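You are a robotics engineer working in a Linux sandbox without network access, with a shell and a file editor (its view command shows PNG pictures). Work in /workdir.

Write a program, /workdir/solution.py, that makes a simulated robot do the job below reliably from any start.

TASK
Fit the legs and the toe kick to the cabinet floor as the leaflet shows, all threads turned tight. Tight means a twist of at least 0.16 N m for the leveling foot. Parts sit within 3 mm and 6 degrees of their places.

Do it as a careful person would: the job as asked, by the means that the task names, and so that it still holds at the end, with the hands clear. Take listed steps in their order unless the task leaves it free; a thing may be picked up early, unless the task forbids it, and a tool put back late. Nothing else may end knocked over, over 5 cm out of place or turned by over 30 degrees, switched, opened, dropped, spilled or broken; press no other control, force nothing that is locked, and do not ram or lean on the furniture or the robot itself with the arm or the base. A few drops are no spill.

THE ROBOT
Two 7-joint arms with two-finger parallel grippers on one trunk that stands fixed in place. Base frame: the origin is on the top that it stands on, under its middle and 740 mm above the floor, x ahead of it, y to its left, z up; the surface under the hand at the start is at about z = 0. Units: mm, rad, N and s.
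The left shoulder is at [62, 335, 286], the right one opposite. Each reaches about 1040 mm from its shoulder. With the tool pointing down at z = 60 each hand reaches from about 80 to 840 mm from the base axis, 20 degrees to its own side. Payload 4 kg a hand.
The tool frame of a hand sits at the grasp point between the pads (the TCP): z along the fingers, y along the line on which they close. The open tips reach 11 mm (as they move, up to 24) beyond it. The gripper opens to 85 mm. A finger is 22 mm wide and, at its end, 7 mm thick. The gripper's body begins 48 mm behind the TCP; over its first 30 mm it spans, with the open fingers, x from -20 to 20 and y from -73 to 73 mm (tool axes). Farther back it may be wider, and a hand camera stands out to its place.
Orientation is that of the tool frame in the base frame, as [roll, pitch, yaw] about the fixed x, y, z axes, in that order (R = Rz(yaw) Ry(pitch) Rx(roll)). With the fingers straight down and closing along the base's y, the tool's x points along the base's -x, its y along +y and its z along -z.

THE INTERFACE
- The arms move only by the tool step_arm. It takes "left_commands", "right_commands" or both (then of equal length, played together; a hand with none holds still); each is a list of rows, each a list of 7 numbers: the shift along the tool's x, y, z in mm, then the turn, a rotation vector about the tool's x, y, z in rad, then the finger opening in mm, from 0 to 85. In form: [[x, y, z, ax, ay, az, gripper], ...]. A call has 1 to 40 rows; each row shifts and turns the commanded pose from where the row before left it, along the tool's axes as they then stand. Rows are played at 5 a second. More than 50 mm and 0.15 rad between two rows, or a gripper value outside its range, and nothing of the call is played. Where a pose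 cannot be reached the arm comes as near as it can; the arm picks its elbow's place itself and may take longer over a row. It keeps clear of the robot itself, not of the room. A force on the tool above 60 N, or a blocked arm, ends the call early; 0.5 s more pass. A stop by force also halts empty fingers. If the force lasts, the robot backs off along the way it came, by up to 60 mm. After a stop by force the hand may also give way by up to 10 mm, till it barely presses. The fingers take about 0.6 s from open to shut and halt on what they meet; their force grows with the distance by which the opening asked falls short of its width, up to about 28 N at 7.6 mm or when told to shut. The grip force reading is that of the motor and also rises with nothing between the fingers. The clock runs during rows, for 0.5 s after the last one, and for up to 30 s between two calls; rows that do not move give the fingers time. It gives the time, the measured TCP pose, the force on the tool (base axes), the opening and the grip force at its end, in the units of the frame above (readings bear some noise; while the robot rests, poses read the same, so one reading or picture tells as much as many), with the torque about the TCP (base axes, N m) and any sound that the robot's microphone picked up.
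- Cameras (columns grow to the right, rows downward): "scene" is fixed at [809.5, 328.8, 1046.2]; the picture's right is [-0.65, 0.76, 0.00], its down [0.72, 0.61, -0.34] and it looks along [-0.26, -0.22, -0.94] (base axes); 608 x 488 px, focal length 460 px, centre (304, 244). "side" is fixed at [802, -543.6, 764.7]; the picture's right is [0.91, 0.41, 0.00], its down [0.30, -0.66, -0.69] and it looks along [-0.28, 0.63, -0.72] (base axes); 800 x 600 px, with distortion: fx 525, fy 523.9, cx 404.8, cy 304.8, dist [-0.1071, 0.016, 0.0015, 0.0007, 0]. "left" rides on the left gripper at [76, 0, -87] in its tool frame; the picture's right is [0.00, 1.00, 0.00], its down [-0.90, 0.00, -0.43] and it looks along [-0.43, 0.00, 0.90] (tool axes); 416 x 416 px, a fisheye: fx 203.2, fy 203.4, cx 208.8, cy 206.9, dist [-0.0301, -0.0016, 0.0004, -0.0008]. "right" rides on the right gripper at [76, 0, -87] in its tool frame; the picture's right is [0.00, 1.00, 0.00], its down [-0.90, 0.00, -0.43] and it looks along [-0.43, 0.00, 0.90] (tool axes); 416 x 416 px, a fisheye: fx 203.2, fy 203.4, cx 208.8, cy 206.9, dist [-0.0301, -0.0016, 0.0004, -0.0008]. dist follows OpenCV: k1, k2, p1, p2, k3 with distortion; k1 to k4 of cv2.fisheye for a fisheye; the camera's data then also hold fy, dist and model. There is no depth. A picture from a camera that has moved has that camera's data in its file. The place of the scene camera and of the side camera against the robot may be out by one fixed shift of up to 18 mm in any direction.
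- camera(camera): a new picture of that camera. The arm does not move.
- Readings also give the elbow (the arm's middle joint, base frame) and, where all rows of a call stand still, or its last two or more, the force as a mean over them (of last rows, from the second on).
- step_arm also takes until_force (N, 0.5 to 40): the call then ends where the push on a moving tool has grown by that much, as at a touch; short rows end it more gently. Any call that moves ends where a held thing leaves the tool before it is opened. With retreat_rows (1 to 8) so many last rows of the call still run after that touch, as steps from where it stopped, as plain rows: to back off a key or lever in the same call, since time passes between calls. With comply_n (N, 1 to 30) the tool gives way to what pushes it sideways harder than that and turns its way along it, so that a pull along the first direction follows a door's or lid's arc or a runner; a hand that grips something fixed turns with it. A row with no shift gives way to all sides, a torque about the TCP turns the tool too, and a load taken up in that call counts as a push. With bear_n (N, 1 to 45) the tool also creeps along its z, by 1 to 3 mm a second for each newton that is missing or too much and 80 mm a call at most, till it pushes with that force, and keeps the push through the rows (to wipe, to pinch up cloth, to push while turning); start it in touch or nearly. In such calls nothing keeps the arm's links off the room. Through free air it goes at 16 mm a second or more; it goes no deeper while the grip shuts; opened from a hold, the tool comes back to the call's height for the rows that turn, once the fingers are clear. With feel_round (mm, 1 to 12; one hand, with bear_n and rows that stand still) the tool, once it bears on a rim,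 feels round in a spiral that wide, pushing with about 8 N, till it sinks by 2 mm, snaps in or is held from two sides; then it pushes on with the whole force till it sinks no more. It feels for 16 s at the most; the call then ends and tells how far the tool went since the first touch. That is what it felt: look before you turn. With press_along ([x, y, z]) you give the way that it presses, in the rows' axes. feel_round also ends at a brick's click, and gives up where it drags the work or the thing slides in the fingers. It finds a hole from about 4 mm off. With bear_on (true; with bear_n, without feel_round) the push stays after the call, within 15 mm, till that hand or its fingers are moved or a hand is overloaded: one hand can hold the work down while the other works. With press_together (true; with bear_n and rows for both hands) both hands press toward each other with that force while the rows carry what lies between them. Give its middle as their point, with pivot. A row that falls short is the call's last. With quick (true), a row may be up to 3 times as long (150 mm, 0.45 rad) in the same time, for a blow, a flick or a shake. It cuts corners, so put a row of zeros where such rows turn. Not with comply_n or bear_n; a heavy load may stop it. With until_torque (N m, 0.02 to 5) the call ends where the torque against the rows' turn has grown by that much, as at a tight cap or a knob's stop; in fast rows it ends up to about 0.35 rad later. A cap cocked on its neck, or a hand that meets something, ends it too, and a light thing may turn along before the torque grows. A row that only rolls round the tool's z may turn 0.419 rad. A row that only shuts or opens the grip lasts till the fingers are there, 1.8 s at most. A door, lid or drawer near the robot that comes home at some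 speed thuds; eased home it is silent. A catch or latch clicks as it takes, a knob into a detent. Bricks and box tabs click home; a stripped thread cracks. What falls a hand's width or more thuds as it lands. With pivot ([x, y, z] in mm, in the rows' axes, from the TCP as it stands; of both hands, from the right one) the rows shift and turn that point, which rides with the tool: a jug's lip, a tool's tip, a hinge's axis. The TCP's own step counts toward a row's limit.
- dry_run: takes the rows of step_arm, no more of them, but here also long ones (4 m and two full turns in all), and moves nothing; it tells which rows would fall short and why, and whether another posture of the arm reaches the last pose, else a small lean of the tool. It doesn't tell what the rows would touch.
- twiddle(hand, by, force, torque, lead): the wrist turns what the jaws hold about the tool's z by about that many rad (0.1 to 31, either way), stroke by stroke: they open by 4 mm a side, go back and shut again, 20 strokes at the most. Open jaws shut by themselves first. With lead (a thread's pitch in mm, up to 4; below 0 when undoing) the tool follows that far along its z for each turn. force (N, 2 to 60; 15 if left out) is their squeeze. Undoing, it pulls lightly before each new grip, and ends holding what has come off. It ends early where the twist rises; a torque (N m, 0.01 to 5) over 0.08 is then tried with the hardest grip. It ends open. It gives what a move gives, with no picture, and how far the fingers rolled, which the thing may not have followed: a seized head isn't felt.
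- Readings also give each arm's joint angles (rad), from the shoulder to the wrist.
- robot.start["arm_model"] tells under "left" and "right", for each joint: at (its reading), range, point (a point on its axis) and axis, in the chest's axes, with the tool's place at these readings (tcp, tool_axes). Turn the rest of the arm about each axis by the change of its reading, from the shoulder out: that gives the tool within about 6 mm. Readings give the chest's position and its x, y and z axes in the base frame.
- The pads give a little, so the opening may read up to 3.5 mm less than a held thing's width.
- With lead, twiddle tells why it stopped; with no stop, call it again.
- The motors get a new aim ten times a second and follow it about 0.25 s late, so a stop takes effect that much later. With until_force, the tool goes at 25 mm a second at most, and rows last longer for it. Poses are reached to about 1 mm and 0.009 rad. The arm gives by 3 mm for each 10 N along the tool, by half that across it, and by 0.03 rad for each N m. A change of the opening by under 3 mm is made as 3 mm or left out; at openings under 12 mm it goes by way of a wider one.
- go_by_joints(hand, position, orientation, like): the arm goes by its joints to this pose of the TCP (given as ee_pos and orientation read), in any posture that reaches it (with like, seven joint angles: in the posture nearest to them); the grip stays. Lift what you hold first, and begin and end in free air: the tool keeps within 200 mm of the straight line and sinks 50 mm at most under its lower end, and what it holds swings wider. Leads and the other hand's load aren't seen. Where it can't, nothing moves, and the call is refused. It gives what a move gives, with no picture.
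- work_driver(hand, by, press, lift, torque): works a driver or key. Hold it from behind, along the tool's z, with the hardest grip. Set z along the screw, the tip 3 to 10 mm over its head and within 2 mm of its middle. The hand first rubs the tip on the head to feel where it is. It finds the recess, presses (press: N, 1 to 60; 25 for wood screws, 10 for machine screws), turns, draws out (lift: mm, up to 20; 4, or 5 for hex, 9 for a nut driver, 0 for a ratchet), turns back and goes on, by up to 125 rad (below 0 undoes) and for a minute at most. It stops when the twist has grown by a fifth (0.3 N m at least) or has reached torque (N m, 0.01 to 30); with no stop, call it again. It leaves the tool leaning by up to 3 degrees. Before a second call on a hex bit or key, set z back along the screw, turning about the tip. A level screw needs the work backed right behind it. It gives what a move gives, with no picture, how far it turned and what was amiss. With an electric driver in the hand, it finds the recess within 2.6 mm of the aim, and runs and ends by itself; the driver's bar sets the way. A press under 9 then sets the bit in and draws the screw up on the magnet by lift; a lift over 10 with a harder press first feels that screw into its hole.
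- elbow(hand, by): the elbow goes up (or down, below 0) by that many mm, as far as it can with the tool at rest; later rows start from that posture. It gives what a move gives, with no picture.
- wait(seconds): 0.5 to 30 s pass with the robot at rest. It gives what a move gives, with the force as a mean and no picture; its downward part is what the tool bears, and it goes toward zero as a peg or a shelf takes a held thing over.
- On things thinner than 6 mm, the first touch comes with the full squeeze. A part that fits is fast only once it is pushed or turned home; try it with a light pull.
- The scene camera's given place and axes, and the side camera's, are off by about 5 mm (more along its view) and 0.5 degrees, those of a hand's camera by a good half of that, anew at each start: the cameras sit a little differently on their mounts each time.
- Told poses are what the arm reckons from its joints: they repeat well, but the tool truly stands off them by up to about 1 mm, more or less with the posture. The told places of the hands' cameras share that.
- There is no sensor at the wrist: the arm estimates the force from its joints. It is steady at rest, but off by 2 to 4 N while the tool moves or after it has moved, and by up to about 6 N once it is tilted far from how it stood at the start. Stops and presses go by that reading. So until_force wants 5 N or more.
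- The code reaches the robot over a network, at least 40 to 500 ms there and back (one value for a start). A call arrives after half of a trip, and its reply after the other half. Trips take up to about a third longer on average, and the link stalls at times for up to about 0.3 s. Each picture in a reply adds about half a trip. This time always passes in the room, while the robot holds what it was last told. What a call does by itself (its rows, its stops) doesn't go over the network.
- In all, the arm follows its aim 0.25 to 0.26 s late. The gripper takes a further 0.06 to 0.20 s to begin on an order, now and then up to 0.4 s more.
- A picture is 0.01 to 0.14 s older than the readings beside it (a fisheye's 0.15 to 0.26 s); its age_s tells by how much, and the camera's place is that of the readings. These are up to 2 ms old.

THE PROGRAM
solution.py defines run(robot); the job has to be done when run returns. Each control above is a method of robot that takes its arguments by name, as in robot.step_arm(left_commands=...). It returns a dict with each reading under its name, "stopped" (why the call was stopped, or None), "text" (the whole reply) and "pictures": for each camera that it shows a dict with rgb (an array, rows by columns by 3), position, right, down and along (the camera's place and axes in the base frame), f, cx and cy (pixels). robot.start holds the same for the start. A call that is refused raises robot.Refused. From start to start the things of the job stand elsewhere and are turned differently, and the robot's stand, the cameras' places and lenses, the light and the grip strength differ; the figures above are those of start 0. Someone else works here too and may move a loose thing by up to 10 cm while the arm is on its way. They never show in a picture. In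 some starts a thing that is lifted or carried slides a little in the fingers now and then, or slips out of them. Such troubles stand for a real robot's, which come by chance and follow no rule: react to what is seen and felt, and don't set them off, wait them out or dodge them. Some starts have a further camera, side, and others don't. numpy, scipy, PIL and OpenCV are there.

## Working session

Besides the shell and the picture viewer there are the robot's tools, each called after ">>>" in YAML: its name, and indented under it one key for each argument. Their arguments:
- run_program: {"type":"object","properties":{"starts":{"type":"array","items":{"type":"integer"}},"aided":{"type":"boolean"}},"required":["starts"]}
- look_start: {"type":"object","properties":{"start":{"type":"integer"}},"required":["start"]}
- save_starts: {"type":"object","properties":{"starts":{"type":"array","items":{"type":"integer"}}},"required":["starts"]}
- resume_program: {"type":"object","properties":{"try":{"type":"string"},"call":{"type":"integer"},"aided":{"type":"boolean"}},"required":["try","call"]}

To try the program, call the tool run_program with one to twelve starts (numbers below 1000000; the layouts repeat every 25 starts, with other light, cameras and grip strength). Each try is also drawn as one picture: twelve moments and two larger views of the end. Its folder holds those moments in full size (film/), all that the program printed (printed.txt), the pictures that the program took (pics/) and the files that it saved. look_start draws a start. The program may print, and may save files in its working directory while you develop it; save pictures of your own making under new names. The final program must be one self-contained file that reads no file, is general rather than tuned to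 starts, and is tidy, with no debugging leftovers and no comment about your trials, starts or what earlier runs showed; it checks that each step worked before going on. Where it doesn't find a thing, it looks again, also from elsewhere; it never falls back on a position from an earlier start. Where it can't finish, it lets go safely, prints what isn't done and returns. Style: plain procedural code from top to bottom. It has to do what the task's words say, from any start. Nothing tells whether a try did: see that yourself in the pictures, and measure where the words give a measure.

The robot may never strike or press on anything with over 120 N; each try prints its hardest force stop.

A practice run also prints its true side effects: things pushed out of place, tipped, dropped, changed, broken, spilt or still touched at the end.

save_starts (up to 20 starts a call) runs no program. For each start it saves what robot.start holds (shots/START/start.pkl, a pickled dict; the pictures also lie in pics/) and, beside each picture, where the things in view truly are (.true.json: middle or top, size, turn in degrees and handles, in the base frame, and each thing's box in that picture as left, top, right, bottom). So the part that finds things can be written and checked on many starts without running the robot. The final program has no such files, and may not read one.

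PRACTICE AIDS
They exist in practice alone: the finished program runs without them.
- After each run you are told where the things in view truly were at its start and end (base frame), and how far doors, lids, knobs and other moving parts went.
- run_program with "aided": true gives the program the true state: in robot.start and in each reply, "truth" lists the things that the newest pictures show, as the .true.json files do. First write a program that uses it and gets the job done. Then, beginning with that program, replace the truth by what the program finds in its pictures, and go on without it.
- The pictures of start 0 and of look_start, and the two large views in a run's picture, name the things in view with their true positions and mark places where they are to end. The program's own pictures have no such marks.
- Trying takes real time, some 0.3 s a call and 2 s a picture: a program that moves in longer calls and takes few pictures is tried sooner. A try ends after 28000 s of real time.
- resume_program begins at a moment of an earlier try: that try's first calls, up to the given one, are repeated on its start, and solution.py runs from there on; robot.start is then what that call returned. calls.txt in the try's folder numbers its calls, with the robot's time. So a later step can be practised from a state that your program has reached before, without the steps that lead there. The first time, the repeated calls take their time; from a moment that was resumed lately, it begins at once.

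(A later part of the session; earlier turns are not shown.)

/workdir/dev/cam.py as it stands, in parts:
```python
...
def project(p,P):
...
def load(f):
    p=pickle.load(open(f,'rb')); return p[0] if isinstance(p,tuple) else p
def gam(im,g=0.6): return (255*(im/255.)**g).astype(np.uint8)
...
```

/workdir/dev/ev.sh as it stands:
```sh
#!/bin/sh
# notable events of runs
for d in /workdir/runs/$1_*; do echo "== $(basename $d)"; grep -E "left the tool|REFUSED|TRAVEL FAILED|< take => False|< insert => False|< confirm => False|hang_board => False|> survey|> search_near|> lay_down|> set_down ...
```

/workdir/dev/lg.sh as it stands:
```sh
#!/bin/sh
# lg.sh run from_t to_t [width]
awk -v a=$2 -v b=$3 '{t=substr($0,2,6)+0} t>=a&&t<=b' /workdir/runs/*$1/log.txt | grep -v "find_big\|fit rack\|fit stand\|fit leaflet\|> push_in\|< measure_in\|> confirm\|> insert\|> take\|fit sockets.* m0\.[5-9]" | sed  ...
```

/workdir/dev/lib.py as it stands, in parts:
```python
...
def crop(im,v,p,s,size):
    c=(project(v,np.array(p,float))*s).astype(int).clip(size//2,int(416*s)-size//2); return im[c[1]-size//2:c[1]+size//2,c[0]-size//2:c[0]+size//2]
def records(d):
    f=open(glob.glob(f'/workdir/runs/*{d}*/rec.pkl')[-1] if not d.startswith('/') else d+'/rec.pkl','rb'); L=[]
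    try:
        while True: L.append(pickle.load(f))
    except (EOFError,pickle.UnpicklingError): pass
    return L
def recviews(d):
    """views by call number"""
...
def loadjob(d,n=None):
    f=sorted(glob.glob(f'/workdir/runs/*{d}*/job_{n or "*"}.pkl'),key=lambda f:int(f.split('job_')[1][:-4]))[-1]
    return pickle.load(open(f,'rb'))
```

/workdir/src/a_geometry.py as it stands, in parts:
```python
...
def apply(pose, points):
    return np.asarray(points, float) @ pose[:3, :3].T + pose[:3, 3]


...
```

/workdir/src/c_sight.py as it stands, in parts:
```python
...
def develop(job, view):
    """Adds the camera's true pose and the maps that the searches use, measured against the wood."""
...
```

```bash
cd /workdir; dev/ev.sh 030 130 16
```

```text
== 030_start112
[1041.2 #387] * step_arm left {} p [389.6 392.6 162.3] F [-0.7 0.7 0.5] w 0.0 dt1.6 stopped in row 6 (left hand): the held thing l
[1049.3 #393] > search_near left board(390.0 392.9 90.3|y0.1 t0.3) [view view]
== 030_start113
== 030_start114
[1510.6 #411] > lay_down foot(334.3 247.4 104.2|y-70.1 t90.2) plan<right w48 o72 cost10.2 lean90>
== 030_start115
[ 433.8 #178] > search_near left ring(591.0 387.9 34.2|y-0.3 t1.4) [view view]
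[ 444.8 #182] > survey 
== 030_start116
[ 977.6 #346] > set_down foot(573.6 115.1 143.5|y0.3 t0.3) plan<left w48 o72 cost0.3 lean0> (514.3 307.5 6.8|y15.2 t0.7)
[1018.2 #369] > search_near left tube(581.3 85.9 15.6|y0.1 t0.2) [view view]
[1054.5 #377] > search_near left tube(510.5 94.0 36.3|y-116.0 t89.9) [view view]
[1125.3 #403] > search_near left tube(510.7 91.8 35.9|y-120.3 t89.1) [view view]
[1165.0 #418] > search_near left tube(506.7 88.5 35.8|y-127.6 t88.5) [view view]
[1173.4 #422] > survey 
[1293.6 #462] > search_near left tube(495.8 83.9 30.9|y167.3 t83.7) [view view]
[1321.1 #473] * step_arm left {} p [488.3 162.5 44.9] F [ 0.9 -1.8 1.2] w 44.1 dt1.7 stopped in row 2 (left hand): the held thing 
[1340.1 #482] > search_near left tube(495.6 83.5 32.2|y-117.3 t84.1) [view view]
[1436.4 #515] > search_near left tube(494.0 76.2 31.5|y-99.5 t87.1) [view view]
[1496.8 #531] > search_near left tube(495.2 166.8 40.9|y8.0 t98.8) [view view]
[1505.1 #535] > survey 
[1640.4 #583] > search_near left tube(494.7 76.5 31.7|y174.1 t87.6) [view view]
[1758.9 #631] > search_near left tube(494.4 75.8 32.2|y176.7 t87.1) [view view]
[1804.6 #651] > search_near left tube(493.1 75.3 32.7|y163.8 t87.6) [view view]
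== 030_start117
== 030_start118
[ 286.6 #125] * step_arm right {} p [ 465.5 -363.6 145.4] F [ 1. 1.1 -1.1] w 4.3 dt1.6 stopped in row 6 (right hand): the held thi
[ 286.6 #125] > set_down tube(465.5 -363.7 64.1|y0.3 t0.3) plan<right w32 o56 cost0.0 lean0> (465.4 -364.2 3.3|y0.1 t0.1)
[ 300.9 #135] > search_near right tube(465.5 -363.7 64.1|y0.3 t0.3) [view view]
== 030_start119
[ 784.8 #301] > lay_down foot(666.2 381.0 104.5|y96.3 t89.7) plan<left w48 o72 cost5.7 lean90>
[1210.3 #383] > lay_down foot(326.5 281.6 104.9|y-67.0 t89.9) plan<right w19 o43 cost11.2 lean90>
== 030_start120
[ 466.7 #164] > set_down tube(359.9 58.3 64.5|y146.8 t5.5) plan<right w32 o56 cost0.0 lean0> (660.2 -223.9 -0.2|y-19.2 t0.3)
[ 506.7 #178] > search_near right tube(658.9 -314.5 0.1|y10.2 t0.3) [view view]
[ 520.5 #182] > survey 
[ 612.2 #217] > survey 
[ 726.9 #259] > survey 
[ 840.1 #301] > survey 
== 030_start121
== 030_start122
== 030_start32
```

```bash
cd /workdir; dev/lg.sh 030_start116 860 1130 190
```

```text
[920.9 #325] * twiddle left {'by': 25} p [437.8 84.1 128.9] F [3. 0.1 0.4] w 70.0 dt65.2 fingers rolled: 16.406 strokes: 6
[947.2 #326] * twiddle left {'by': 25} p [436.8 85.2 127.7] F [0.7 -0.2 1.8] w 71.8 dt26.3 fingers rolled: 2.356 strokes: 3 stopped: the twist at the wrist rose to the torque asked for
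[949.9 #329] fit foot 1 (437.1 86.2 81.0|y-0.6 t0.6) m0.53 d [-0.5 0.1 -0.7] 
[949.9 #329] < confirm => True
[949.9 #329] > fit_part foot 0
[949.9 #329] < choose foot 0 => [foot(514.5 308.1 6.5|y15.2 t0.8) plan<left w48 o72 cost0.3 lean0> True]
[949.9 #329] > inspect left foot(514.5 308.1 6.5|y15.2 t0.8)
[959.2 #334] refine foot 2 (514.3 307.5 6.8|y15.2 t0.7) m0.91 d [-0.2 -0.6 0.3] 
[959.2 #334] < choose foot 0 => [foot(514.3 307.5 6.8|y15.2 t0.7) plan<left w48 o72 cost0.3 lean0> True]
[963.1 #337] fit foot 1 (514.1 307.5 6.9|y15.1 t0.8) m0.87 d [-0.2 -0. 0.2] 
[972.7 #342] < take => True
[977.6 #346] refine foot 1 (573.6 115.1 143.5|y0.3 t0.3) m0.80 d [-0.3 -0.6 0.3] 
[977.6 #346] fit tube 1 (580.7 86.0 15.6|y0.2 t0.2) m0.13 d [-0. 0. 0.] 
[977.6 #346] < insert => False
[977.6 #346] > set_down foot(573.6 115.1 143.5|y0.3 t0.3) plan<left w48 o72 cost0.3 lean0> (514.3 307.5 6.8|y15.2 t0.7)
[987.7 #351] * left {'until_force': 7} p [514.6 306.8 58.5] F [1.5 -1.5 2.4] w 47.9 dt3.3 row 12: TOUCH
[987.7 #351] lower 3 7 => 10.65
[990.5 #353] > inspect left foot(514.5 307.2 7.4|y15.2 t0.8)
[996.8 #357] refine foot 2 (515.6 308.2 7.1|y14.5 t0.9) m0.86 d [1.1 1.1 -0.3] 
[1002.3 #361] fit tube 1 (581.3 86.0 15.6|y0.2 t0.2) m0.00 d [0. 0. 0.] 
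[1007.9 #363] fit tube 2 (581.6 86.2 17.3|y0.3 t0.8) m0.03 d [0.1 0.1 1.7] 
[1011.1 #365] fit tube 3 (581.4 86.2 17.1|y0.1 t0.4) m0.06 d [0. 0.3 1.5] 
[1011.1 #365] < confirm => False
[1011.1 #365] > inspect left tube(581.3 85.9 15.6|y0.1 t0.2)
[1018.2 #369] refine tube 2 (580.7 84.9 15.7|y0.5 t0.6) m0.05 d [-0.7 -1. 0.2] 
[1018.2 #369] > search_near left tube(581.3 85.9 15.6|y0.1 t0.2) [view view]
[1026.3 #373] identify [490. 141. 44.] tube(510.5 94.0 36.3|y-116.0 t89.9) m0.61 p0.95 
[1026.3 #373] > search_legs [581.48 85.96 60.56] 70
[1026.3 #373] > fit_part tube 0
[1026.3 #373] < choose tube 0 => [tube(510.5 94.0 36.3|y-116.0 t89.9) plan<left w32 o44 cost10.2 lean90> False]
[1026.3 #373] > inspect left tube(510.5 94.0 36.3|y-116.0 t89.9)
[1054.5 #377] refine tube 2 (510.8 94.6 37.5|y-115.2 t91.3) m0.58 d [0.3 0.6 1.2] 
[1054.5 #377] > search_near left tube(510.5 94.0 36.3|y-116.0 t89.9) [view view]
[1062.8 #381] identify [484. 142. 44.] tube(511.3 94.0 36.4|y-120.5 t89.5) m0.56 p0.95 
[1062.8 #381] > search_legs [486.07 131.77 36.39] 70
[1062.8 #381] < choose tube 0 => [tube(511.3 94.0 36.4|y-120.5 t89.5) plan<left w32 o56 cost13.0 lean60> False]
[1088.4 #385] fit tube 1 (510.4 94.1 36.3|y-121.1 t89.5) m0.57 d [-0.9 0.1 -0.1] 
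[1092.9 #387] * left {'until_force': 12} p [491.8 150. 60.9] F [-1.3 -0.7 2. ] w 56.0 dt2.7 row 9: TOUCH
[1094.6 #388] < take => False
[1094.6 #388] > inspect left tube(511.3 94.0 36.4|y-120.5 t89.5)
[1107.4 #394] refine tube 2 (510.7 91.8 35.9|y-120.3 t89.1) m0.62 d [-0.6 -2.2 -0.5] 
[1107.4 #394] > fit_part tube 0
[1107.4 #394] < choose tube 0 => [tube(510.7 91.8 35.9|y-120.3 t89.1) plan<left w32 o56 cost10.2 lean60> False]
[1113.0 #396] fit tube 1 (510.8 91.4 35.8|y-120.6 t88.9) m0.58 d [0.1 -0.3 -0.1] 
[1117.0 #398] * left {'until_force': 12} p [499.9 156.2 66.2] F [1.4 0.7 1.7] w 56.0 dt2.3 row 8: TOUCH
[1118.5 #399] < take => False
[1118.5 #399] > inspect left tube(510.7 91.8 35.9|y-120.3 t89.1)
[1125.3 #403] refine tube 2 (506.1 88.6 35.2|y-127.0 t87.6) m0.56 d [-4.6 -3.2 -0.8] 
[1125.3 #403] > search_near left tube(510.7 91.8 35.9|y-120.3 t89.1) [view view]
```

```bash
cd /workdir/dev; cat > t36.py <<'E'
from lib import *
d='030_start120'
V=recviews(d); job=loadjob(d,64)
print([n for n in V if 70<n<135])
ims=[]
for n in (81,99,105,113,120,131):
    k=min(V,key=lambda m:abs(m-n)); v=develop(job,V[k])
    im=cv2.resize(gam(v['rgb'][...,::-1],0.6),None,fx=4,fy=4,interpolation=cv2.INTER_CUBIC)
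    p=apply(v['tool'],(0,0,70)); ims.append(crop(im,v,p,4,420))
cv2.imwrite('/workdir/v.png',np.vstack([np.hstack(ims[:3]),np.hstack(ims[3:])]))
L=records(d)
for n in range(122,134):
    name,k,r=L[n]
    if name!='camera': print(n,name,r['right_ee_pos'],np.degrees(r['right_orientation']).round(1),r['right_force'],r['right_ft_torque'],r['right_grip_width'])
E
python3 t36.py
```

```text
[73, 81, 84, 86, 88, 90, 92, 94, 96, 99, 105, 113, 120, 131, 134]
122 step_arm [389.5, 83.2, 125.1] [-180.    -3.4   79.3] [0.5, -0.6, -0.4] [0.12, 0.09, 0.1] 31.2
123 step_arm [389.0, 84.2, 123.7] [180.   -2.7  79.3] [0.4, -0.9, -0.8] [0.21, 0.05, 0.11] 31.2
124 step_arm [390.1, 84.4, 119.6] [179.7  -3.   79.3] [-0.5, -1.8, 0.0] [0.29, -0.08, -0.01] 31.2
125 step_arm [389.8, 85.6, 108.2] [-179.6   -3.1   74.5] [0.2, -0.9, -2.0] [0.37, 0.0, 0.01] 31.2
126 step_arm [389.9, 85.4, 108.6] [-179.6   -3.1   74.8] [0.5, -1.3, -0.8] [0.27, 0.09, 0.13] 31.2
127 step_arm [390.1, 85.0, 108.4] [-179.4   -3.2   75. ] [0.5, -1.2, -0.5] [0.26, 0.05, 0.13] 31.2
128 step_arm [390.2, 84.7, 108.4] [-179.4   -3.4   75.2] [-0.6, -1.1, 0.1] [0.44, 0.15, -0.42] 31.2
129 step_arm [389.3, 85.1, 144.5] [-179.5   -3.1   75.9] [0.6, -2.3, -8.5] [0.1, 0.36, -0.46] 31.2
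130 go_by_joints [385.0, 51.2, 154.8] [-179.5   -3.6   85. ] [-1.6, 1.1, -8.4] [0.34, 0.5, -0.31] 31.2
132 step_arm [385.0, 49.9, 244.6] [-178.5   -3.7   85.3] [1.9, -1.4, -12.6] [0.66, 1.2, 0.09] 31.2
133 go_by_joints [440.6, -289.9, 270.0] [-179.9   -0.9  -89.6] [0.4, -1.9, -10.8] [-0.22, -0.88, 0.25] 31.2
```

View /workdir/v.png

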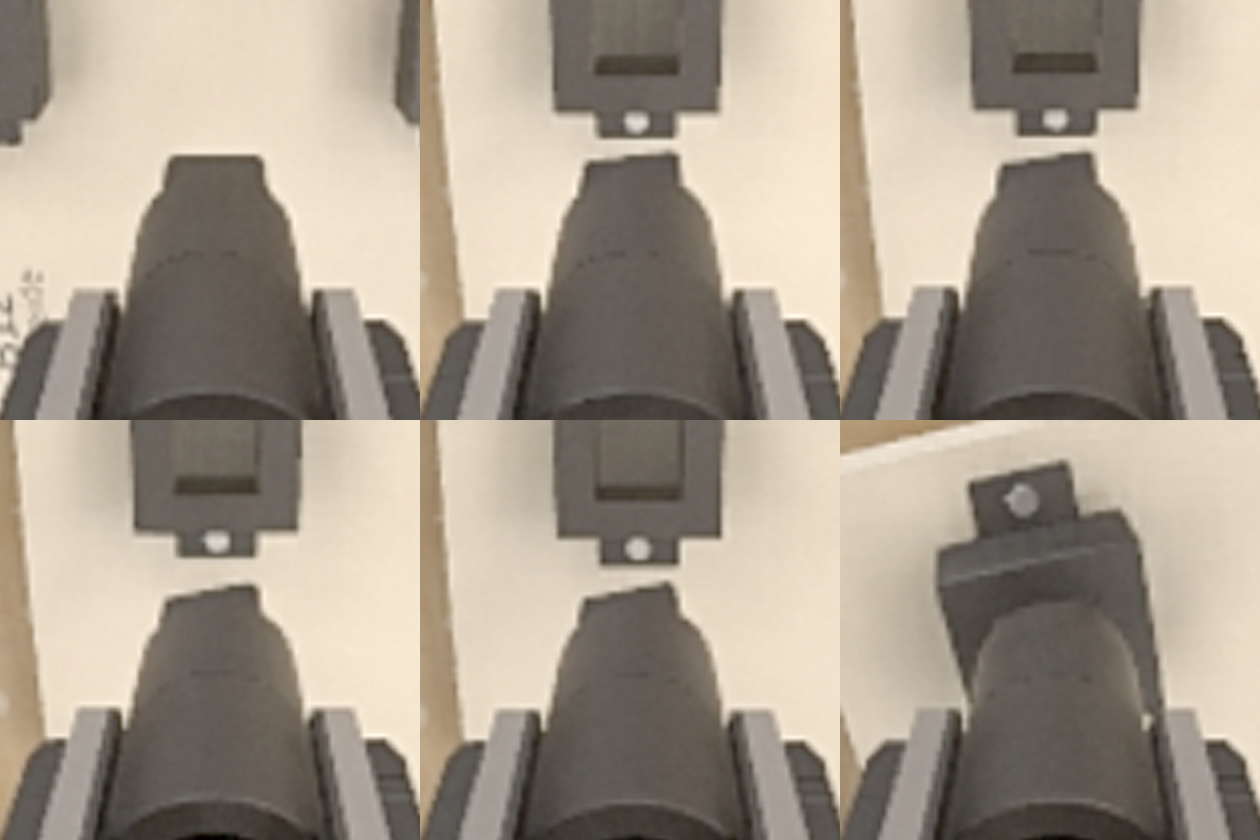

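```bash
cd /workdir; dev/lg.sh 030_start116 330 760 190 | grep -v "identify\|choose\|inspect"
```

```text
[331.6 #132] refine tube 1 (556.0 -142.2 74.1|y-179.8 t0.8) m0.74 d [0.5 -0.5 -0.3] 
[331.6 #132] refine tube 1 (556.0 -142.2 74.0|y-179.9 t0.9) m0.78 d [0.5 -0.5 -0.4] 
[337.0 #135] * right {'until_force': 6} p [582.4 -125.2 119.2] F [-0.1 1.4 -3.2] w 31.8 dt2.1 row 7: TOUCH
[337.0 #135] lower 2 6 => 7.61
[349.1 #136] * right {'bear_n': 10, 'feel_round': 3} p [578.5 -126.8 98.6] F [-0.4 1.7 -0.3] w 31.8 dt12.1 the right tool went since the first touch: [-3.2, -1.6, -0.1] row 10: it sank and b
[350.2 #137] lower 2 8 => 1.50
[350.2 #137] < push_in => -0.50
[353.3 #139] < insert => True
[353.3 #140] fit tube 1 (580.6 -125.6 15.9|y179.9 t1.0) m0.87 d [-0.1 -0.5 -2.1] 
[353.3 #140] < confirm => True
[353.3 #140] > fit_part tube 3
[361.9 #146] refine tube 2 (256.1 -245.7 0.6|y37.4 t0.2) m0.73 d [0.9 0.7 0.8] 
[364.9 #148] fit tube 1 (255.7 -245.9 0.4|y38.0 t0.1) m0.80 d [-0.4 -0.2 -0.2] 
[373.0 #152] < take => True
[378.9 #156] refine tube 1 (406.1 -117.7 74.0|y1.5 t0.2) m0.83 d [-1.2 0. -0.3] 
[383.2 #158] lower 2 6 => -0.67
[384.2 #159] lower 4 9 => 0.30
[386.1 #160] lower 2 8 => 2.30
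[386.1 #160] < push_in => 0.30
[389.8 #162] < insert => True
[389.8 #163] fit tube 1 (437.4 -125.6 16.8|y0.1 t1.4) m0.87 d [0.1 -0.2 -1.2] 
[389.8 #163] < confirm => True
[389.8 #163] > fit_part ring 1
[402.7 #170] refine ring 2 (589.0 392.7 34.1|y0.5 t1.2) m0.87 d [0.2 -0.4 -0.1] 
[408.7 #173] fit ring 1 (588.6 392.3 34.1|y0.2 t1.1) m0.93 d [-0.4 -0.4 0. ] 
[418.4 #178] < take => True
[424.7 #182] refine held ring 1 (550.4 -123.5 142.9|y-1.4 t1.6) m0.85 d [-0.5 1.1 -0.4] 
[424.7 #182] fit tube 1 (580.8 -123.5 16.0|y179.9 t0.1) m0.81 d [-0.1 -0.1 0. ] 
[431.4 #186] lower 2 6 => -0.52
[434.8 #187] lower 4 9 => -0.13
[436.7 #188] lower 2 8 => 2.08
[436.7 #188] < push_in => 0.08
[439.8 #190] < insert => True
[439.8 #191] fit ring 1 (581.6 -124.1 40.6|y-0.1 t0.5) m0.65 d [1.2 0.1 0.6] 
[439.8 #191] < confirm => True
[439.8 #191] > fit_part ring 0
[450.6 #197] refine ring 2 (504.2 392.2 34.1|y0.2 t0.5) m0.92 d [0.3 -0.7 -0.3] 
[454.9 #199] fit ring 1 (503.7 391.9 34.2|y0.2 t0.4) m0.92 d [-0.5 -0.4 0.1] 
[463.3 #203] < take => True
[469.1 #207] refine held ring 1 (549.4 87.8 142.8|y-0.7 t1.5) m0.80 d [-0.4 1. -0.3] 
[469.1 #207] fit tube 1 (580.5 85.8 15.6|y0.2 t0.4) m0.85 d [-0.1 -0. 0.1] 
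[475.7 #211] lower 2 6 => -0.00
[479.1 #212] lower 4 9 => 0.29
[481.0 #213] lower 2 8 => 1.89
[481.0 #213] < push_in => -0.11
[484.3 #215] < insert => True
[484.3 #216] fit ring 1 (581.2 86.2 40.8|y-0.1 t0.3) m0.53 d [0.6 0.1 0.8] 
[484.3 #216] < confirm => True
[484.3 #216] > fit_part foot 3
[496.0 #222] refine foot 2 (597.7 502.8 0.5|y0.6 t0.1) m0.84 d [-0.5 -0.3 0.3] 
[501.6 #225] fit foot 1 (597.9 502.5 0.6|y0.8 t0.0) m0.86 d [0.2 -0.3 0.1] 
[509.8 #229] < take => True
[516.4 #233] refine foot 1 (437.4 -91.5 144.0|y-106.0 t1.2) m0.86 d [-0.5 2. 1.1] 
[516.4 #233] fit tube 1 (437.3 -122.7 16.9|y0.2 t0.1) m0.77 d [-0.1 0. 0.1] 
[523.2 #237] lower 2 6 => -0.15
[524.9 #238] lower 2 8 => 3.44
[524.9 #238] < push_in => 1.44
[528.4 #240] < insert => True
[528.4 #241] fit foot 1 (436.8 -124.1 93.5|y-105.8 t0.5) m0.97 d [-0.4 -1.5 1.5] 
[528.4 #241] < confirm => True
[528.4 #241] > tighten foot(436.8 -124.1 93.5|y-105.8 t0.5)
[533.1 #244] refine foot 1 (436.9 -124.0 93.7|y-106.2 t0.5) m0.84 d [0.7 0.3 0.1] 
[602.6 #248] * twiddle left {'by': 25} p [437.1 -124.6 130.8] F [1.3 -0.3 1.6] w 70.7 dt64.1 fingers rolled: 15.882 strokes: 6
[630.0 #249] * twiddle left {'by': 25} p [438.1 -124. 129.3] F [0.8 0.5 1.5] w 71.0 dt27.4 fingers rolled: 2.513 strokes: 3 stopped: the twist at the wrist rose to the torque asked for
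[632.7 #252] fit foot 1 (436.9 -123.2 81.5|y-107.0 t0.4) m0.91 d [-0.9 1.2 -1.8] 
[632.7 #252] < confirm => True
[632.7 #252] > fit_part foot 1
[650.0 #257] refine foot 2 (518.4 512.7 0.1|y14.3 t0.5) m0.88 d [-0.2 -1.8 -0.7] 
[655.4 #260] fit foot 1 (518.7 512.6 0.3|y14.2 t0.5) m0.81 d [0.3 -0.1 0.1] 
[663.9 #264] < take => True
[671.7 #268] refine foot 1 (550.6 -90.2 144.0|y-120.5 t0.1) m0.90 d [-1.2 1.9 1.3] 
[671.7 #268] fit tube 1 (580.7 -123.4 16.0|y179.8 t0.3) m0.86 d [-0. -0. 0.] 
[678.4 #272] lower 2 6 => 0.15
[680.1 #273] lower 2 8 => 3.85
[680.1 #273] < push_in => 1.85
[683.6 #275] < insert => True
[683.6 #276] fit foot 1 (581.3 -123.6 93.3|y-120.9 t0.4) m0.85 d [0.3 -0.5 1.3] 
[683.6 #276] < confirm => True
[683.6 #276] > tighten foot(581.3 -123.6 93.3|y-120.9 t0.4)
[692.4 #281] refine foot 1 (581.3 -126.3 92.8|y-121.1 t0.1) m0.88 d [0.4 0.4 -0.5] 
```

```bash
cd /workdir; dev/lg.sh 030_start116 692 950 190 | grep -v "identify\|choose\|inspect"; cat runs/030_start116/printed.txt | head
```

```text
[692.4 #281] refine foot 1 (581.3 -126.3 92.8|y-121.1 t0.1) m0.88 d [0.4 0.4 -0.5] 
[764.1 #287] * twiddle right {'by': 25} p [580. -126.3 130.7] F [-0.7 1.9 0.3] w 70.7 dt64.1 fingers rolled: 15.708 strokes: 6
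[791.1 #288] * twiddle right {'by': 25} p [580.9 -126.1 128.9] F [0.6 1. -0.5] w 70.7 dt27.0 fingers rolled: 2.513 strokes: 3 stopped: the twist at the wrist rose to the torque asked for
[793.8 #291] fit foot 1 (581.7 -126.4 81.1|y-120.2 t0.5) m0.92 d [-0. -0.1 -1.8] 
[793.8 #291] < confirm => True
[793.8 #291] > fit_part foot 2
[810.7 #298] refine foot 2 (514.4 222.4 6.2|y15.0 t0.1) m0.89 d [-0.2 -1.2 -0.1] 
[819.3 #301] fit foot 1 (514.0 222.3 6.4|y15.2 t0.2) m0.80 d [-0.3 -0. 0.2] 
[827.7 #305] < take => True
[832.1 #309] refine foot 1 (429.3 113.2 144.6|y-0.1 t0.2) m0.74 d [-0.1 -0.4 1.8] 
[832.1 #309] refine foot 1 (429.3 113.2 144.6|y-0.2 t0.2) m0.74 d [-0.1 -0.5 1.8] 
[832.1 #309] refine foot 1 (429.3 115.0 141.1|y-0.5 t0.6) m0.22 d [-0.1 1.3 3.3] 
[832.1 #309] refine foot 1 (429.2 114.0 132.8|y1.4 t0.2) m0.08 d [-0.3 0.4 -0. ] 
[832.1 #309] refine foot 1 (429.3 113.4 144.5|y-0.0 t0.5) m0.68 d [-0.1 -0.2 13.7] 
[832.1 #309] refine foot 1 (429.5 111.3 145.7|y-0.5 t2.0) m0.67 d [-2.8 8.8 1.3] 
[832.1 #309] refine foot 1 (429.2 113.2 144.6|y-0.1 t0.2) m0.77 d [2.8 -11.6 0.1] 
[832.1 #309] fit tube 1 (436.7 86.7 16.7|y90.0 t0.6) m0.78 d [-0.1 -0.1 0. ] 
[838.3 #312] lower 2 6 => -0.12
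[840.3 #313] * left {'until_force': 8} p [437.3 85.9 144.2] F [0.8 -1.5 1.8] w 47.9 dt2.0 row 5: TOUCH
[840.3 #313] lower 2 8 => 4.18
[840.3 #313] < push_in => 2.18
[843.4 #315] < insert => True
[843.4 #316] fit foot 1 (437.0 86.5 92.5|y-0.9 t0.2) m0.57 d [-0. 0. 0.5] 
[843.4 #316] < confirm => True
[843.4 #316] > tighten foot(437.0 86.5 92.5|y-0.9 t0.2)
[848.0 #319] refine foot 1 (436.7 86.6 92.4|y-0.6 t0.4) m0.83 d [-0. 0.1 -0.2] 
[920.9 #325] * twiddle left {'by': 25} p [437.8 84.1 128.9] F [3. 0.1 0.4] w 70.0 dt65.2 fingers rolled: 16.406 strokes: 6
[947.2 #326] * twiddle left {'by': 25} p [436.8 85.2 127.7] F [0.7 -0.2 1.8] w 71.8 dt26.3 fingers rolled: 2.356 strokes: 3 stopped: the twist at the wrist rose to the torque asked for
[949.9 #329] fit foot 1 (437.1 86.2 81.0|y-0.6 t0.6) m0.53 d [-0.5 0.1 -0.7] 
[949.9 #329] < confirm => True
[949.9 #329] > fit_part foot 0
Not done: tube 0
Not done: foot 0
Not done: board 0
time 1831.0 calls 659 cpu 241
```

View /workdir/runs/030_start116/film.png

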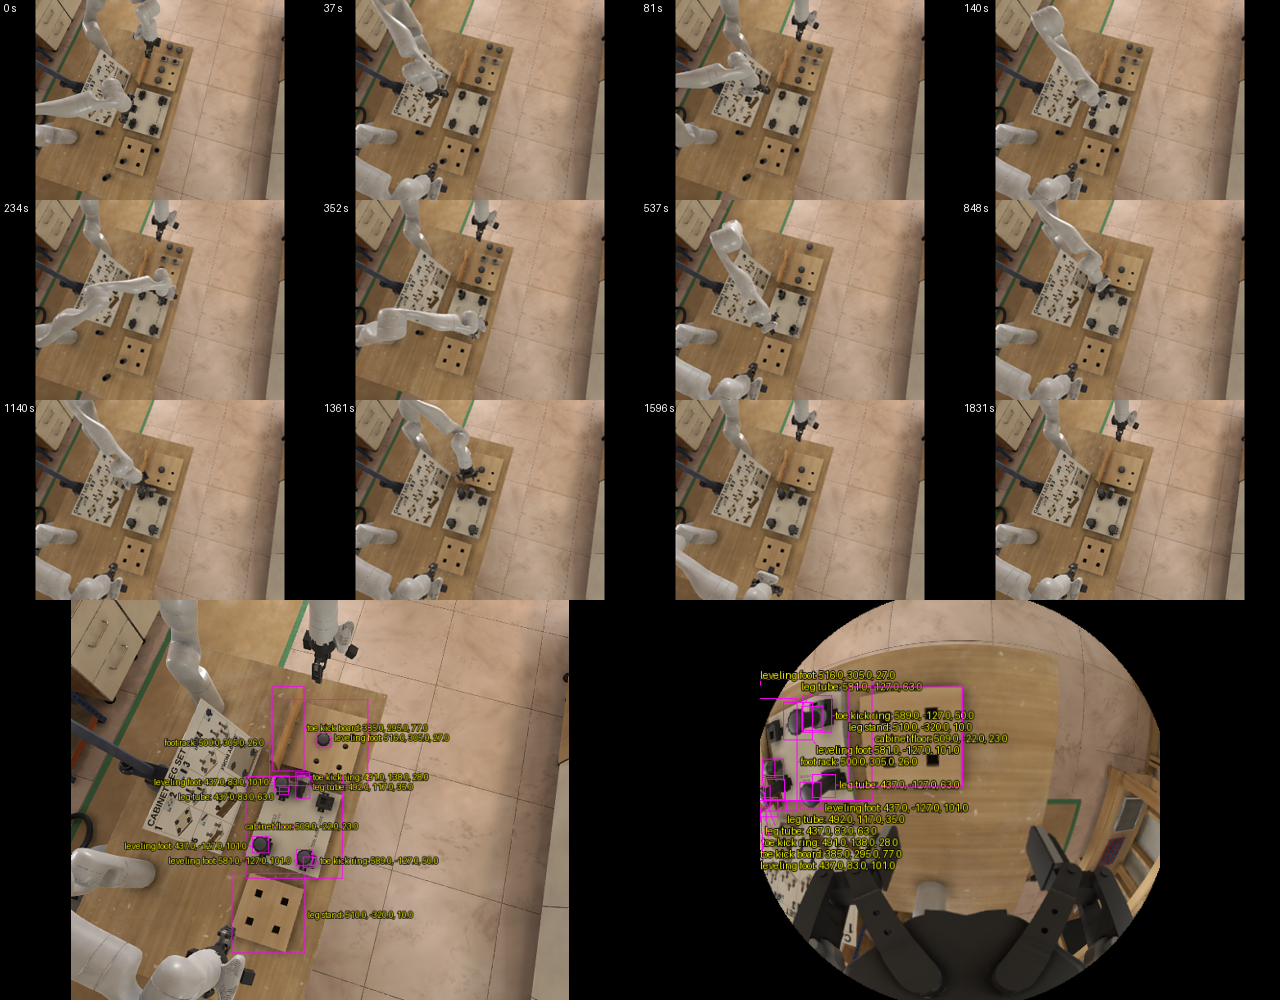

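```bash
cd /workdir/dev; cat > t37.py <<'E'
from lib import *
d='030_start116'
V=recviews(d); job=loadjob(d,216)
ims=[]
for n in V:
    if 210<n<350:
        v=develop(job,V[n]); p=np.array([550,100,60.])
        c=project(v,p)
        if np.hypot(*(c-208))>195: continue
        im=cv2.resize(gam(v['rgb'][...,::-1],0.6),None,fx=2,fy=2,interpolation=cv2.INTER_CUBIC)
        im=crop(im,v,p,2,250).copy(); cv2.putText(im,str(n)+v['hand'][0],(5,20),0,0.7,(0,0,255),2); ims.append(im)
while len(ims)%6: ims.append(ims[0]*0)
cv2.imwrite('/workdir/v.png',np.vstack([np.hstack(ims[i:i+6]) for i in range(0,len(ims),6)]))
E
python3 t37.py
```

```text
(no output)
```

View /workdir/v.png

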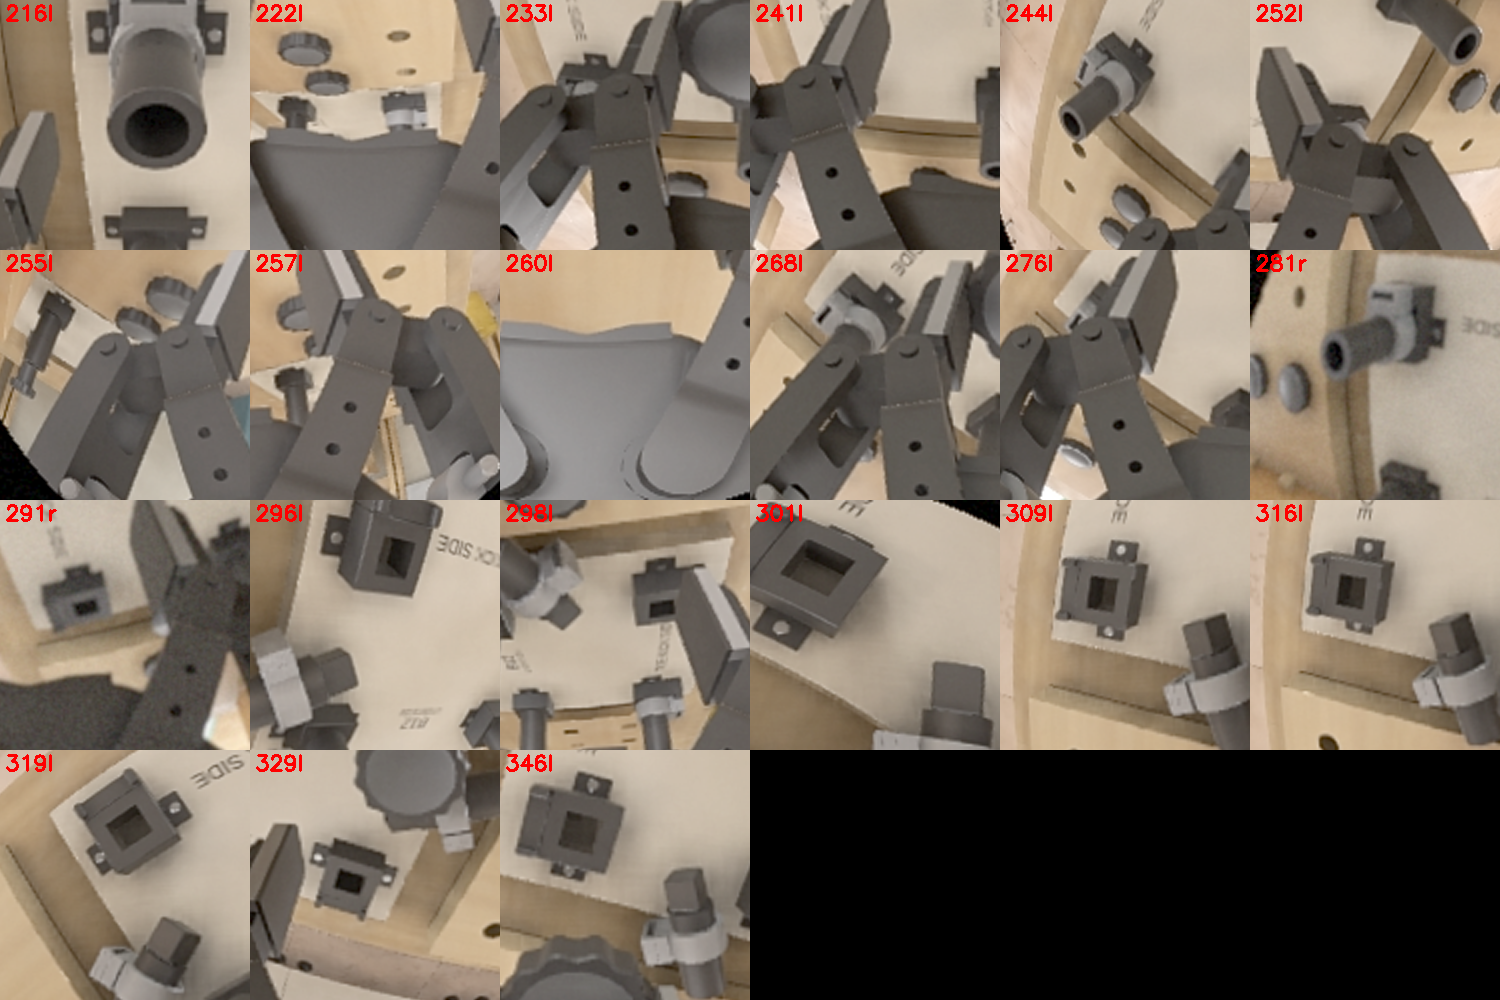

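```bash
cd /workdir/dev; cat > t38.py <<'E'
from lib import *
L=records('030_start116')
for n in range(277,293):
    name,k,r=L[n]
    if name!='camera':
        print(n,name,{a:b for a,b in k.items() if 'commands' not in a and a not in('like','orientation')},r['time'])
        print('   ',[l for l in r['text'].split('\n') if l.startswith(('right_ee','right_ori','right_f','right_el','left_ee','left_el')) or not l.startswith(('left','right','chest','time'))])
E
python3 t38.py | cut -c1-600; ls /workdir/runs/030_start116/film
```

```text
277 step_arm {} 685.2
    ['left_ee_pos: [572.9, -115.5, 194.7]', 'left_elbow: [308.1, 131.0, 560.9]', 'right_ee_pos: [479.8, -419.8, 290.1]', 'right_orientation: [-3.142, 0.0, -0.004]', 'right_force: [0.7, 0.5, -0.7]', 'right_ft_torque: [0.0, 0.25, 0.03]', 'right_finger_force: 0.1', 'right_elbow: [184.0, -362.1, 687.0]']
278 go_by_joints {'hand': 'left', 'position': [480.0, 420.0, 290.0]} 688.5
    ['left_ee_pos: [480.1, 420.6, 290.2]', 'left_elbow: [183.9, 360.9, 687.0]', 'right_ee_pos: [479.8, -419.7, 290.0]', 'right_orientation: [-3.142, 0.0, -0.004]', 'right_force: [0.6, 0.5, -0.6]', 'right_ft_torque: [-0.01, 0.26, 0.05]', 'right_finger_force: 0.1', 'right_elbow: [184.0, -362.1, 687.0]']
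279 step_arm {} 689.8
    ['left_ee_pos: [480.4, 420.0, 290.0]', 'left_elbow: [183.9, 360.9, 687.0]', 'right_ee_pos: [479.8, -419.8, 290.1]', 'right_orientation: [-3.142, 0.0, -0.004]', 'right_force: [0.7, 0.5, -0.7]', 'right_ft_torque: [0.0, 0.27, 0.02]', 'right_finger_force: 0.1', 'right_elbow: [184.0, -362.1, 687.0]']
280 go_by_joints {'hand': 'right', 'position': [581.3217717083091, -123.625311353343, 199.29192769174298]} 692.4
    ['left_ee_pos: [480.3, 420.2, 290.0]', 'left_elbow: [183.9, 360.9, 687.0]', 'right_ee_pos: [581.7, -123.6, 199.5]', 'right_orientation: [-3.14, 0.003, 0.258]', 'right_force: [0.2, 1.5, -1.7]', 'right_ft_torque: [-0.09, -0.01, -0.05]', 'right_finger_force: 0.0', 'right_elbow: [310.1, -240.1, 613.0]']
282 step_arm {} 694.5
    ['left_ee_pos: [480.3, 420.0, 290.1]', 'left_elbow: [183.9, 360.9, 687.0]', 'right_ee_pos: [581.6, -126.5, 163.7]', 'right_orientation: [-3.14, 0.0, 0.267]', 'right_force: [0.3, 2.5, 0.4]', 'right_ft_torque: [-0.36, 0.13, -0.09]', 'right_finger_force: 0.0', 'right_elbow: [319.1, -238.8, 605.1]']
283 step_arm {'until_force': 12} 696.6
    ['left_ee_pos: [480.3, 420.0, 290.1]', 'left_elbow: [183.9, 360.9, 687.0]', 'right_ee_pos: [581.1, -126.2, 138.4]', 'right_orientation: [3.135, 0.0, 0.258]', 'right_force: [-0.1, 2.0, 0.0]', 'right_ft_torque: [-0.21, 0.06, -0.04]', 'right_finger_force: 0.1', 'right_elbow: [325.9, -233.2, 596.9]']
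284 step_arm {} 697.7
    ['left_ee_pos: [480.3, 420.0, 290.1]', 'left_elbow: [183.9, 360.9, 687.0]', 'right_ee_pos: [581.1, -126.3, 138.3]', 'right_orientation: [-3.14, 0.0, 0.267]', 'right_force: [0.2, -0.4, 0.3]', 'right_ft_torque: [0.1, 0.02, -0.03]', 'right_finger_force: 0.0', 'right_elbow: [327.0, -235.9, 596.9]']
285 step_arm {} 698.9
    ['left_ee_pos: [480.3, 420.1, 290.1]', 'left_elbow: [183.9, 360.9, 687.0]', 'right_ee_pos: [581.0, -126.3, 139.3]', 'right_orientation: [-3.14, 0.0, 0.259]', 'right_force: [-0.2, -1.6, -0.7]', 'right_ft_torque: [0.19, 0.08, 0.02]', 'right_finger_force: 0.1', 'right_elbow: [326.1, -236.1, 597.9]']
286 step_arm {} 700.0
    ['left_ee_pos: [480.3, 420.0, 290.1]', 'left_elbow: [183.9, 360.9, 687.0]', 'right_ee_pos: [582.3, -126.1, 139.3]', 'right_orientation: [-3.14, 0.0, 0.259]', 'right_force: [1.0, 0.0, -0.9]', 'right_ft_torque: [0.02, 0.25, -0.09]', 'right_finger_force: 0.1', 'right_elbow: [326.9, -236.0, 596.9]']
287 twiddle {'hand': 'right', 'by': 25, 'force': 20, 'torque': 0.25, 'lead': 4} 764.1
    ['left_ee_pos: [480.3, 420.0, 290.1]', 'left_elbow: [183.9, 360.9, 687.0]', 'right_ee_pos: [580.0, -126.3, 130.7]', 'right_orientation: [-3.135, -0.002, -2.885]', 'right_force: [-0.7, 1.9, 0.3]', 'right_ft_torque: [-0.21, -0.1, 0.0]', 'right_finger_force: 0.0', 'right_elbow: [291.9, -120.0, 567.1]', 'fingers rolled: 15.708', 'strokes: 6']
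288 twiddle {'hand': 'right', 'by': 25, 'force': 20, 'torque': 0.25, 'lead': 4} 791.1
    ['left_ee_pos: [480.3, 420.0, 290.1]', 'left_elbow: [183.9, 360.9, 687.0]', 'right_ee_pos: [580.9, -126.1, 128.9]', 'right_orientation: [3.137, 0.0, -1.864]', 'right_force: [0.6, 1.0, -0.5]', 'right_ft_torque: [-0.06, 0.09, -0.03]', 'right_finger_force: 0.0', 'right_elbow: [305.1, -160.9, 583.2]', 'fingers rolled: 2.513', 'strokes: 3', 'stopped: the twist at the wrist rose to the torque asked for']
289 step_arm {} 792.0
    ['left_ee_pos: [480.3, 420.0, 290.1]', 'left_elbow: [183.9, 360.9, 687.0]', 'right_ee_pos: [580.9, -126.1, 128.9]', 'right_orientation: [3.137, 0.0, -1.864]', 'right_force: [0.6, 0.8, -0.4]', 'right_ft_torque: [-0.06, 0.08, -0.03]', 'right_finger_force: 0.1', 'right_elbow: [305.1, -160.9, 583.2]']
290 step_arm {} 793.8
    ['left_ee_pos: [480.3, 420.0, 290.0]', 'left_elbow: [183.9, 360.9, 687.0]', 'right_ee_pos: [581.0, -125.7, 189.4]', 'right_orientation: [3.138, 0.0, -1.864]', 'right_force: [-1.3, 0.9, -2.0]', 'right_ft_torque: [-0.13, -0.12, -0.09]', 'right_finger_force: 0.1', 'right_elbow: [289.0, -171.0, 602.0]']
292 step_arm {} 795.7
    ['left_ee_pos: [480.3, 420.0, 290.1]', 'left_elbow: [183.9, 360.9, 687.0]', 'right_ee_pos: [580.8, -125.8, 189.0]', 'right_orientation: [3.137, 0.0, -1.864]', 'right_force: [-1.4, 1.0, -1.9]', 'right_ft_torque: [-0.14, -0.13, -0.07]', 'right_finger_force: 0.1', 'right_elbow: [288.8, -171.1, 600.9]']
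00_0s.png
01_37s.png
02_81s.png
03_140s.png
04_234s.png
05_352s.png
06_537s.png
07_848s.png
08_1140s.png
09_1361s.png
10_1596s.png
11_1831s.png
```

```bash
cd /workdir/dev; cat > t38.py <<'E'
from lib import *
L=records('030_start116')
ims=[]
for n in range(281,293):
    name,k,r=L[n]
    print(n,name,list(r.get('pictures',{})))
    for c in ('scene','side'):
        if c in r.get('pictures',{}):
            p=r['pictures'][c]; d=np.array([550,60,60.])-p['position']
            u=np.array([d@p['right'],d@p['down']])/(d@np.array(p['along']))*p['f']+(p['cx'],p['cy']); u=u.astype(int)
            im=cv2.resize(p['rgb'][u[1]-60:u[1]+60,u[0]-60:u[0]+60,::-1],None,fx=2.5,fy=2.5,interpolation=cv2.INTER_CUBIC); cv2.putText(im,str(n),(5,20),0,0.7,(0,0,255),2); ims.append(im)
while len(ims)%5: ims.append(ims[0]*0)
if ims: cv2.imwrite('/workdir/v.png',np.vstack([np.hstack(ims[i:i+5]) for i in range(0,len(ims),5)]))
E
python3 t38.py; grep -h "search_near left ring\|identify" /workdir/runs/030_start115/log.txt | cut -c1-150 | grep ring
```

```text
281 camera ['right']
282 step_arm []
283 step_arm []
284 step_arm []
285 step_arm []
286 step_arm []
287 twiddle []
288 twiddle []
289 step_arm []
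290 step_arm []
291 camera ['right']
292 step_arm []
[ 155.8 #64]   identify [597. 389.  59.] ring(590.6 388.8 34.0|y0.0 t1.6) m0.83 p0.52 
[ 155.8 #64]   identify [515. 389.  59.] ring(505.9 389.0 33.4|y-0.2 t1.3) m0.80 p0.51 
[ 444.8 #182]       identify [582. 345.  57.] ring(572.3 344.2 33.9|y-7.8 t1.6) m0.81 p0.65 
[ 520.7 #216]         identify [513. 389.  56.] ring(506.2 388.6 34.4|y-0.2 t1.5) m0.85 p0.52 
[ 520.7 #216]         identify [579. 343.  59.] ring(572.3 344.6 34.9|y-7.9 t1.9) m0.84 p0.49 
```

View /workdir/v.png

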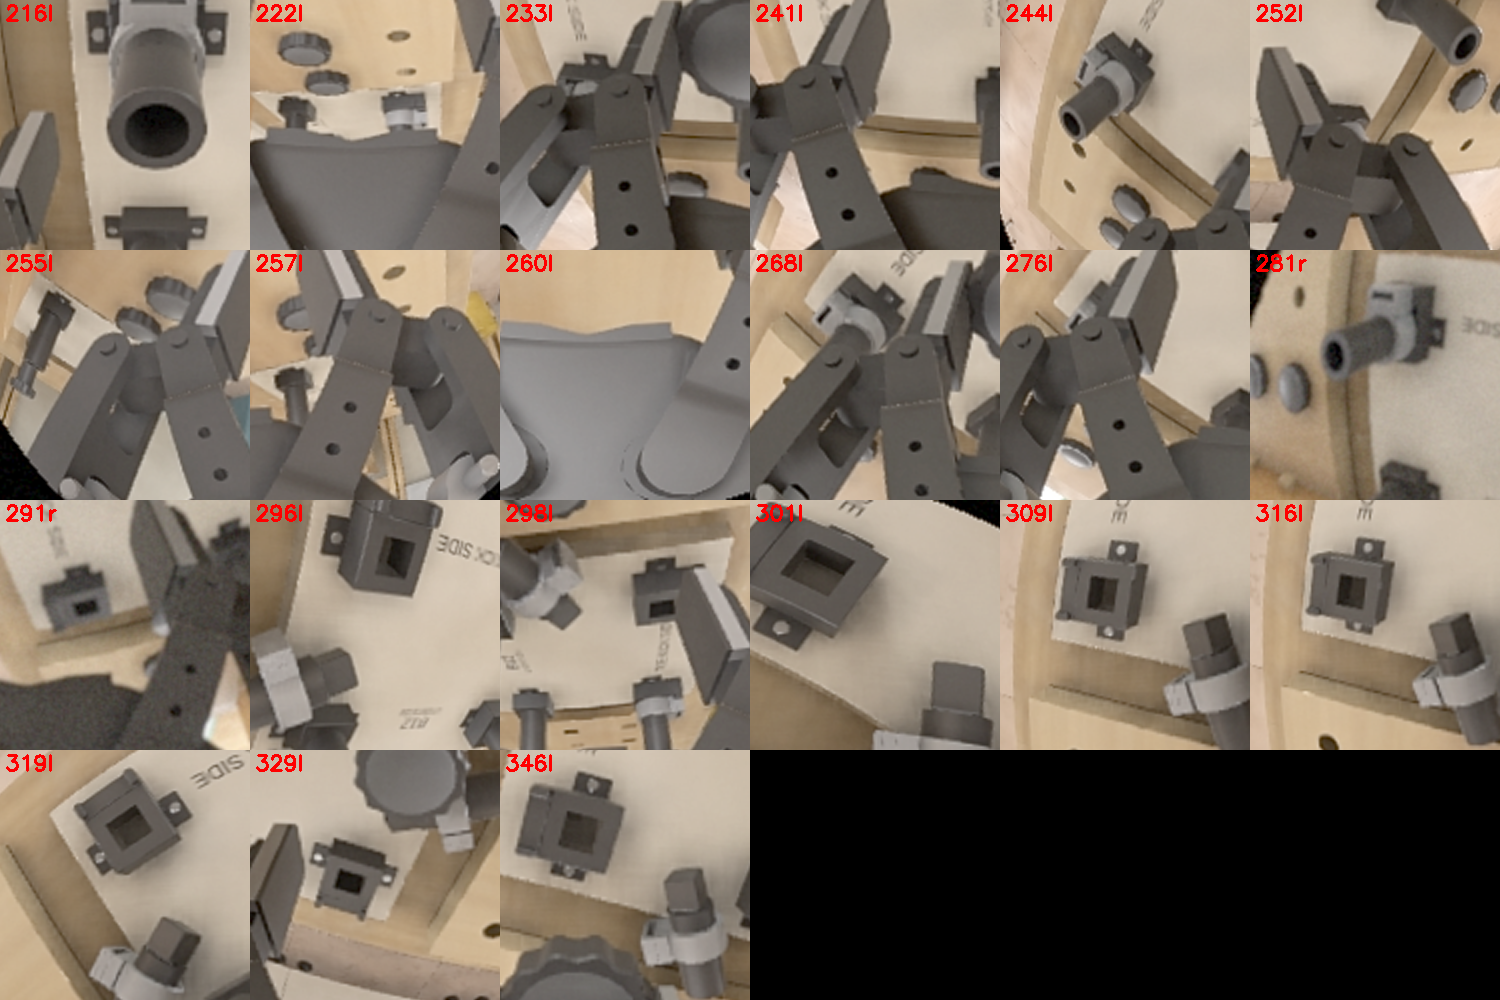

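```bash
cd /workdir; cat > dev/t39.py <<'E'
from lib import *
L=records('030_start116')
pickle.dump([(n,)+L[n][:2] for n in range(281,296)],open('/workdir/dev/calls116.pkl','wb'))
E
(cd dev; python3 t39.py)
cat > solution.py <<'E'
import pickle
def show(robot,n):
    r=robot.camera(camera='scene')
    print(n,[(o['name'][-4:],[round(x) for x in o['centre']],o.get('tilt')) for o in r['truth'] if o['name'] in('leg tube','toe kick ring','cabinet floor')])
def run(robot):
    for n,name,k in pickle.load(open('/workdir/dev/calls116.pkl','rb')):
        if n<=281 or n>290: continue
        r=getattr(robot,name)(**k)
        print(n,name,r.get('time'),r.get('right_ee_pos'))
        if n in (287,288,290): show(robot,n)
E
```

```text
(no output)
```

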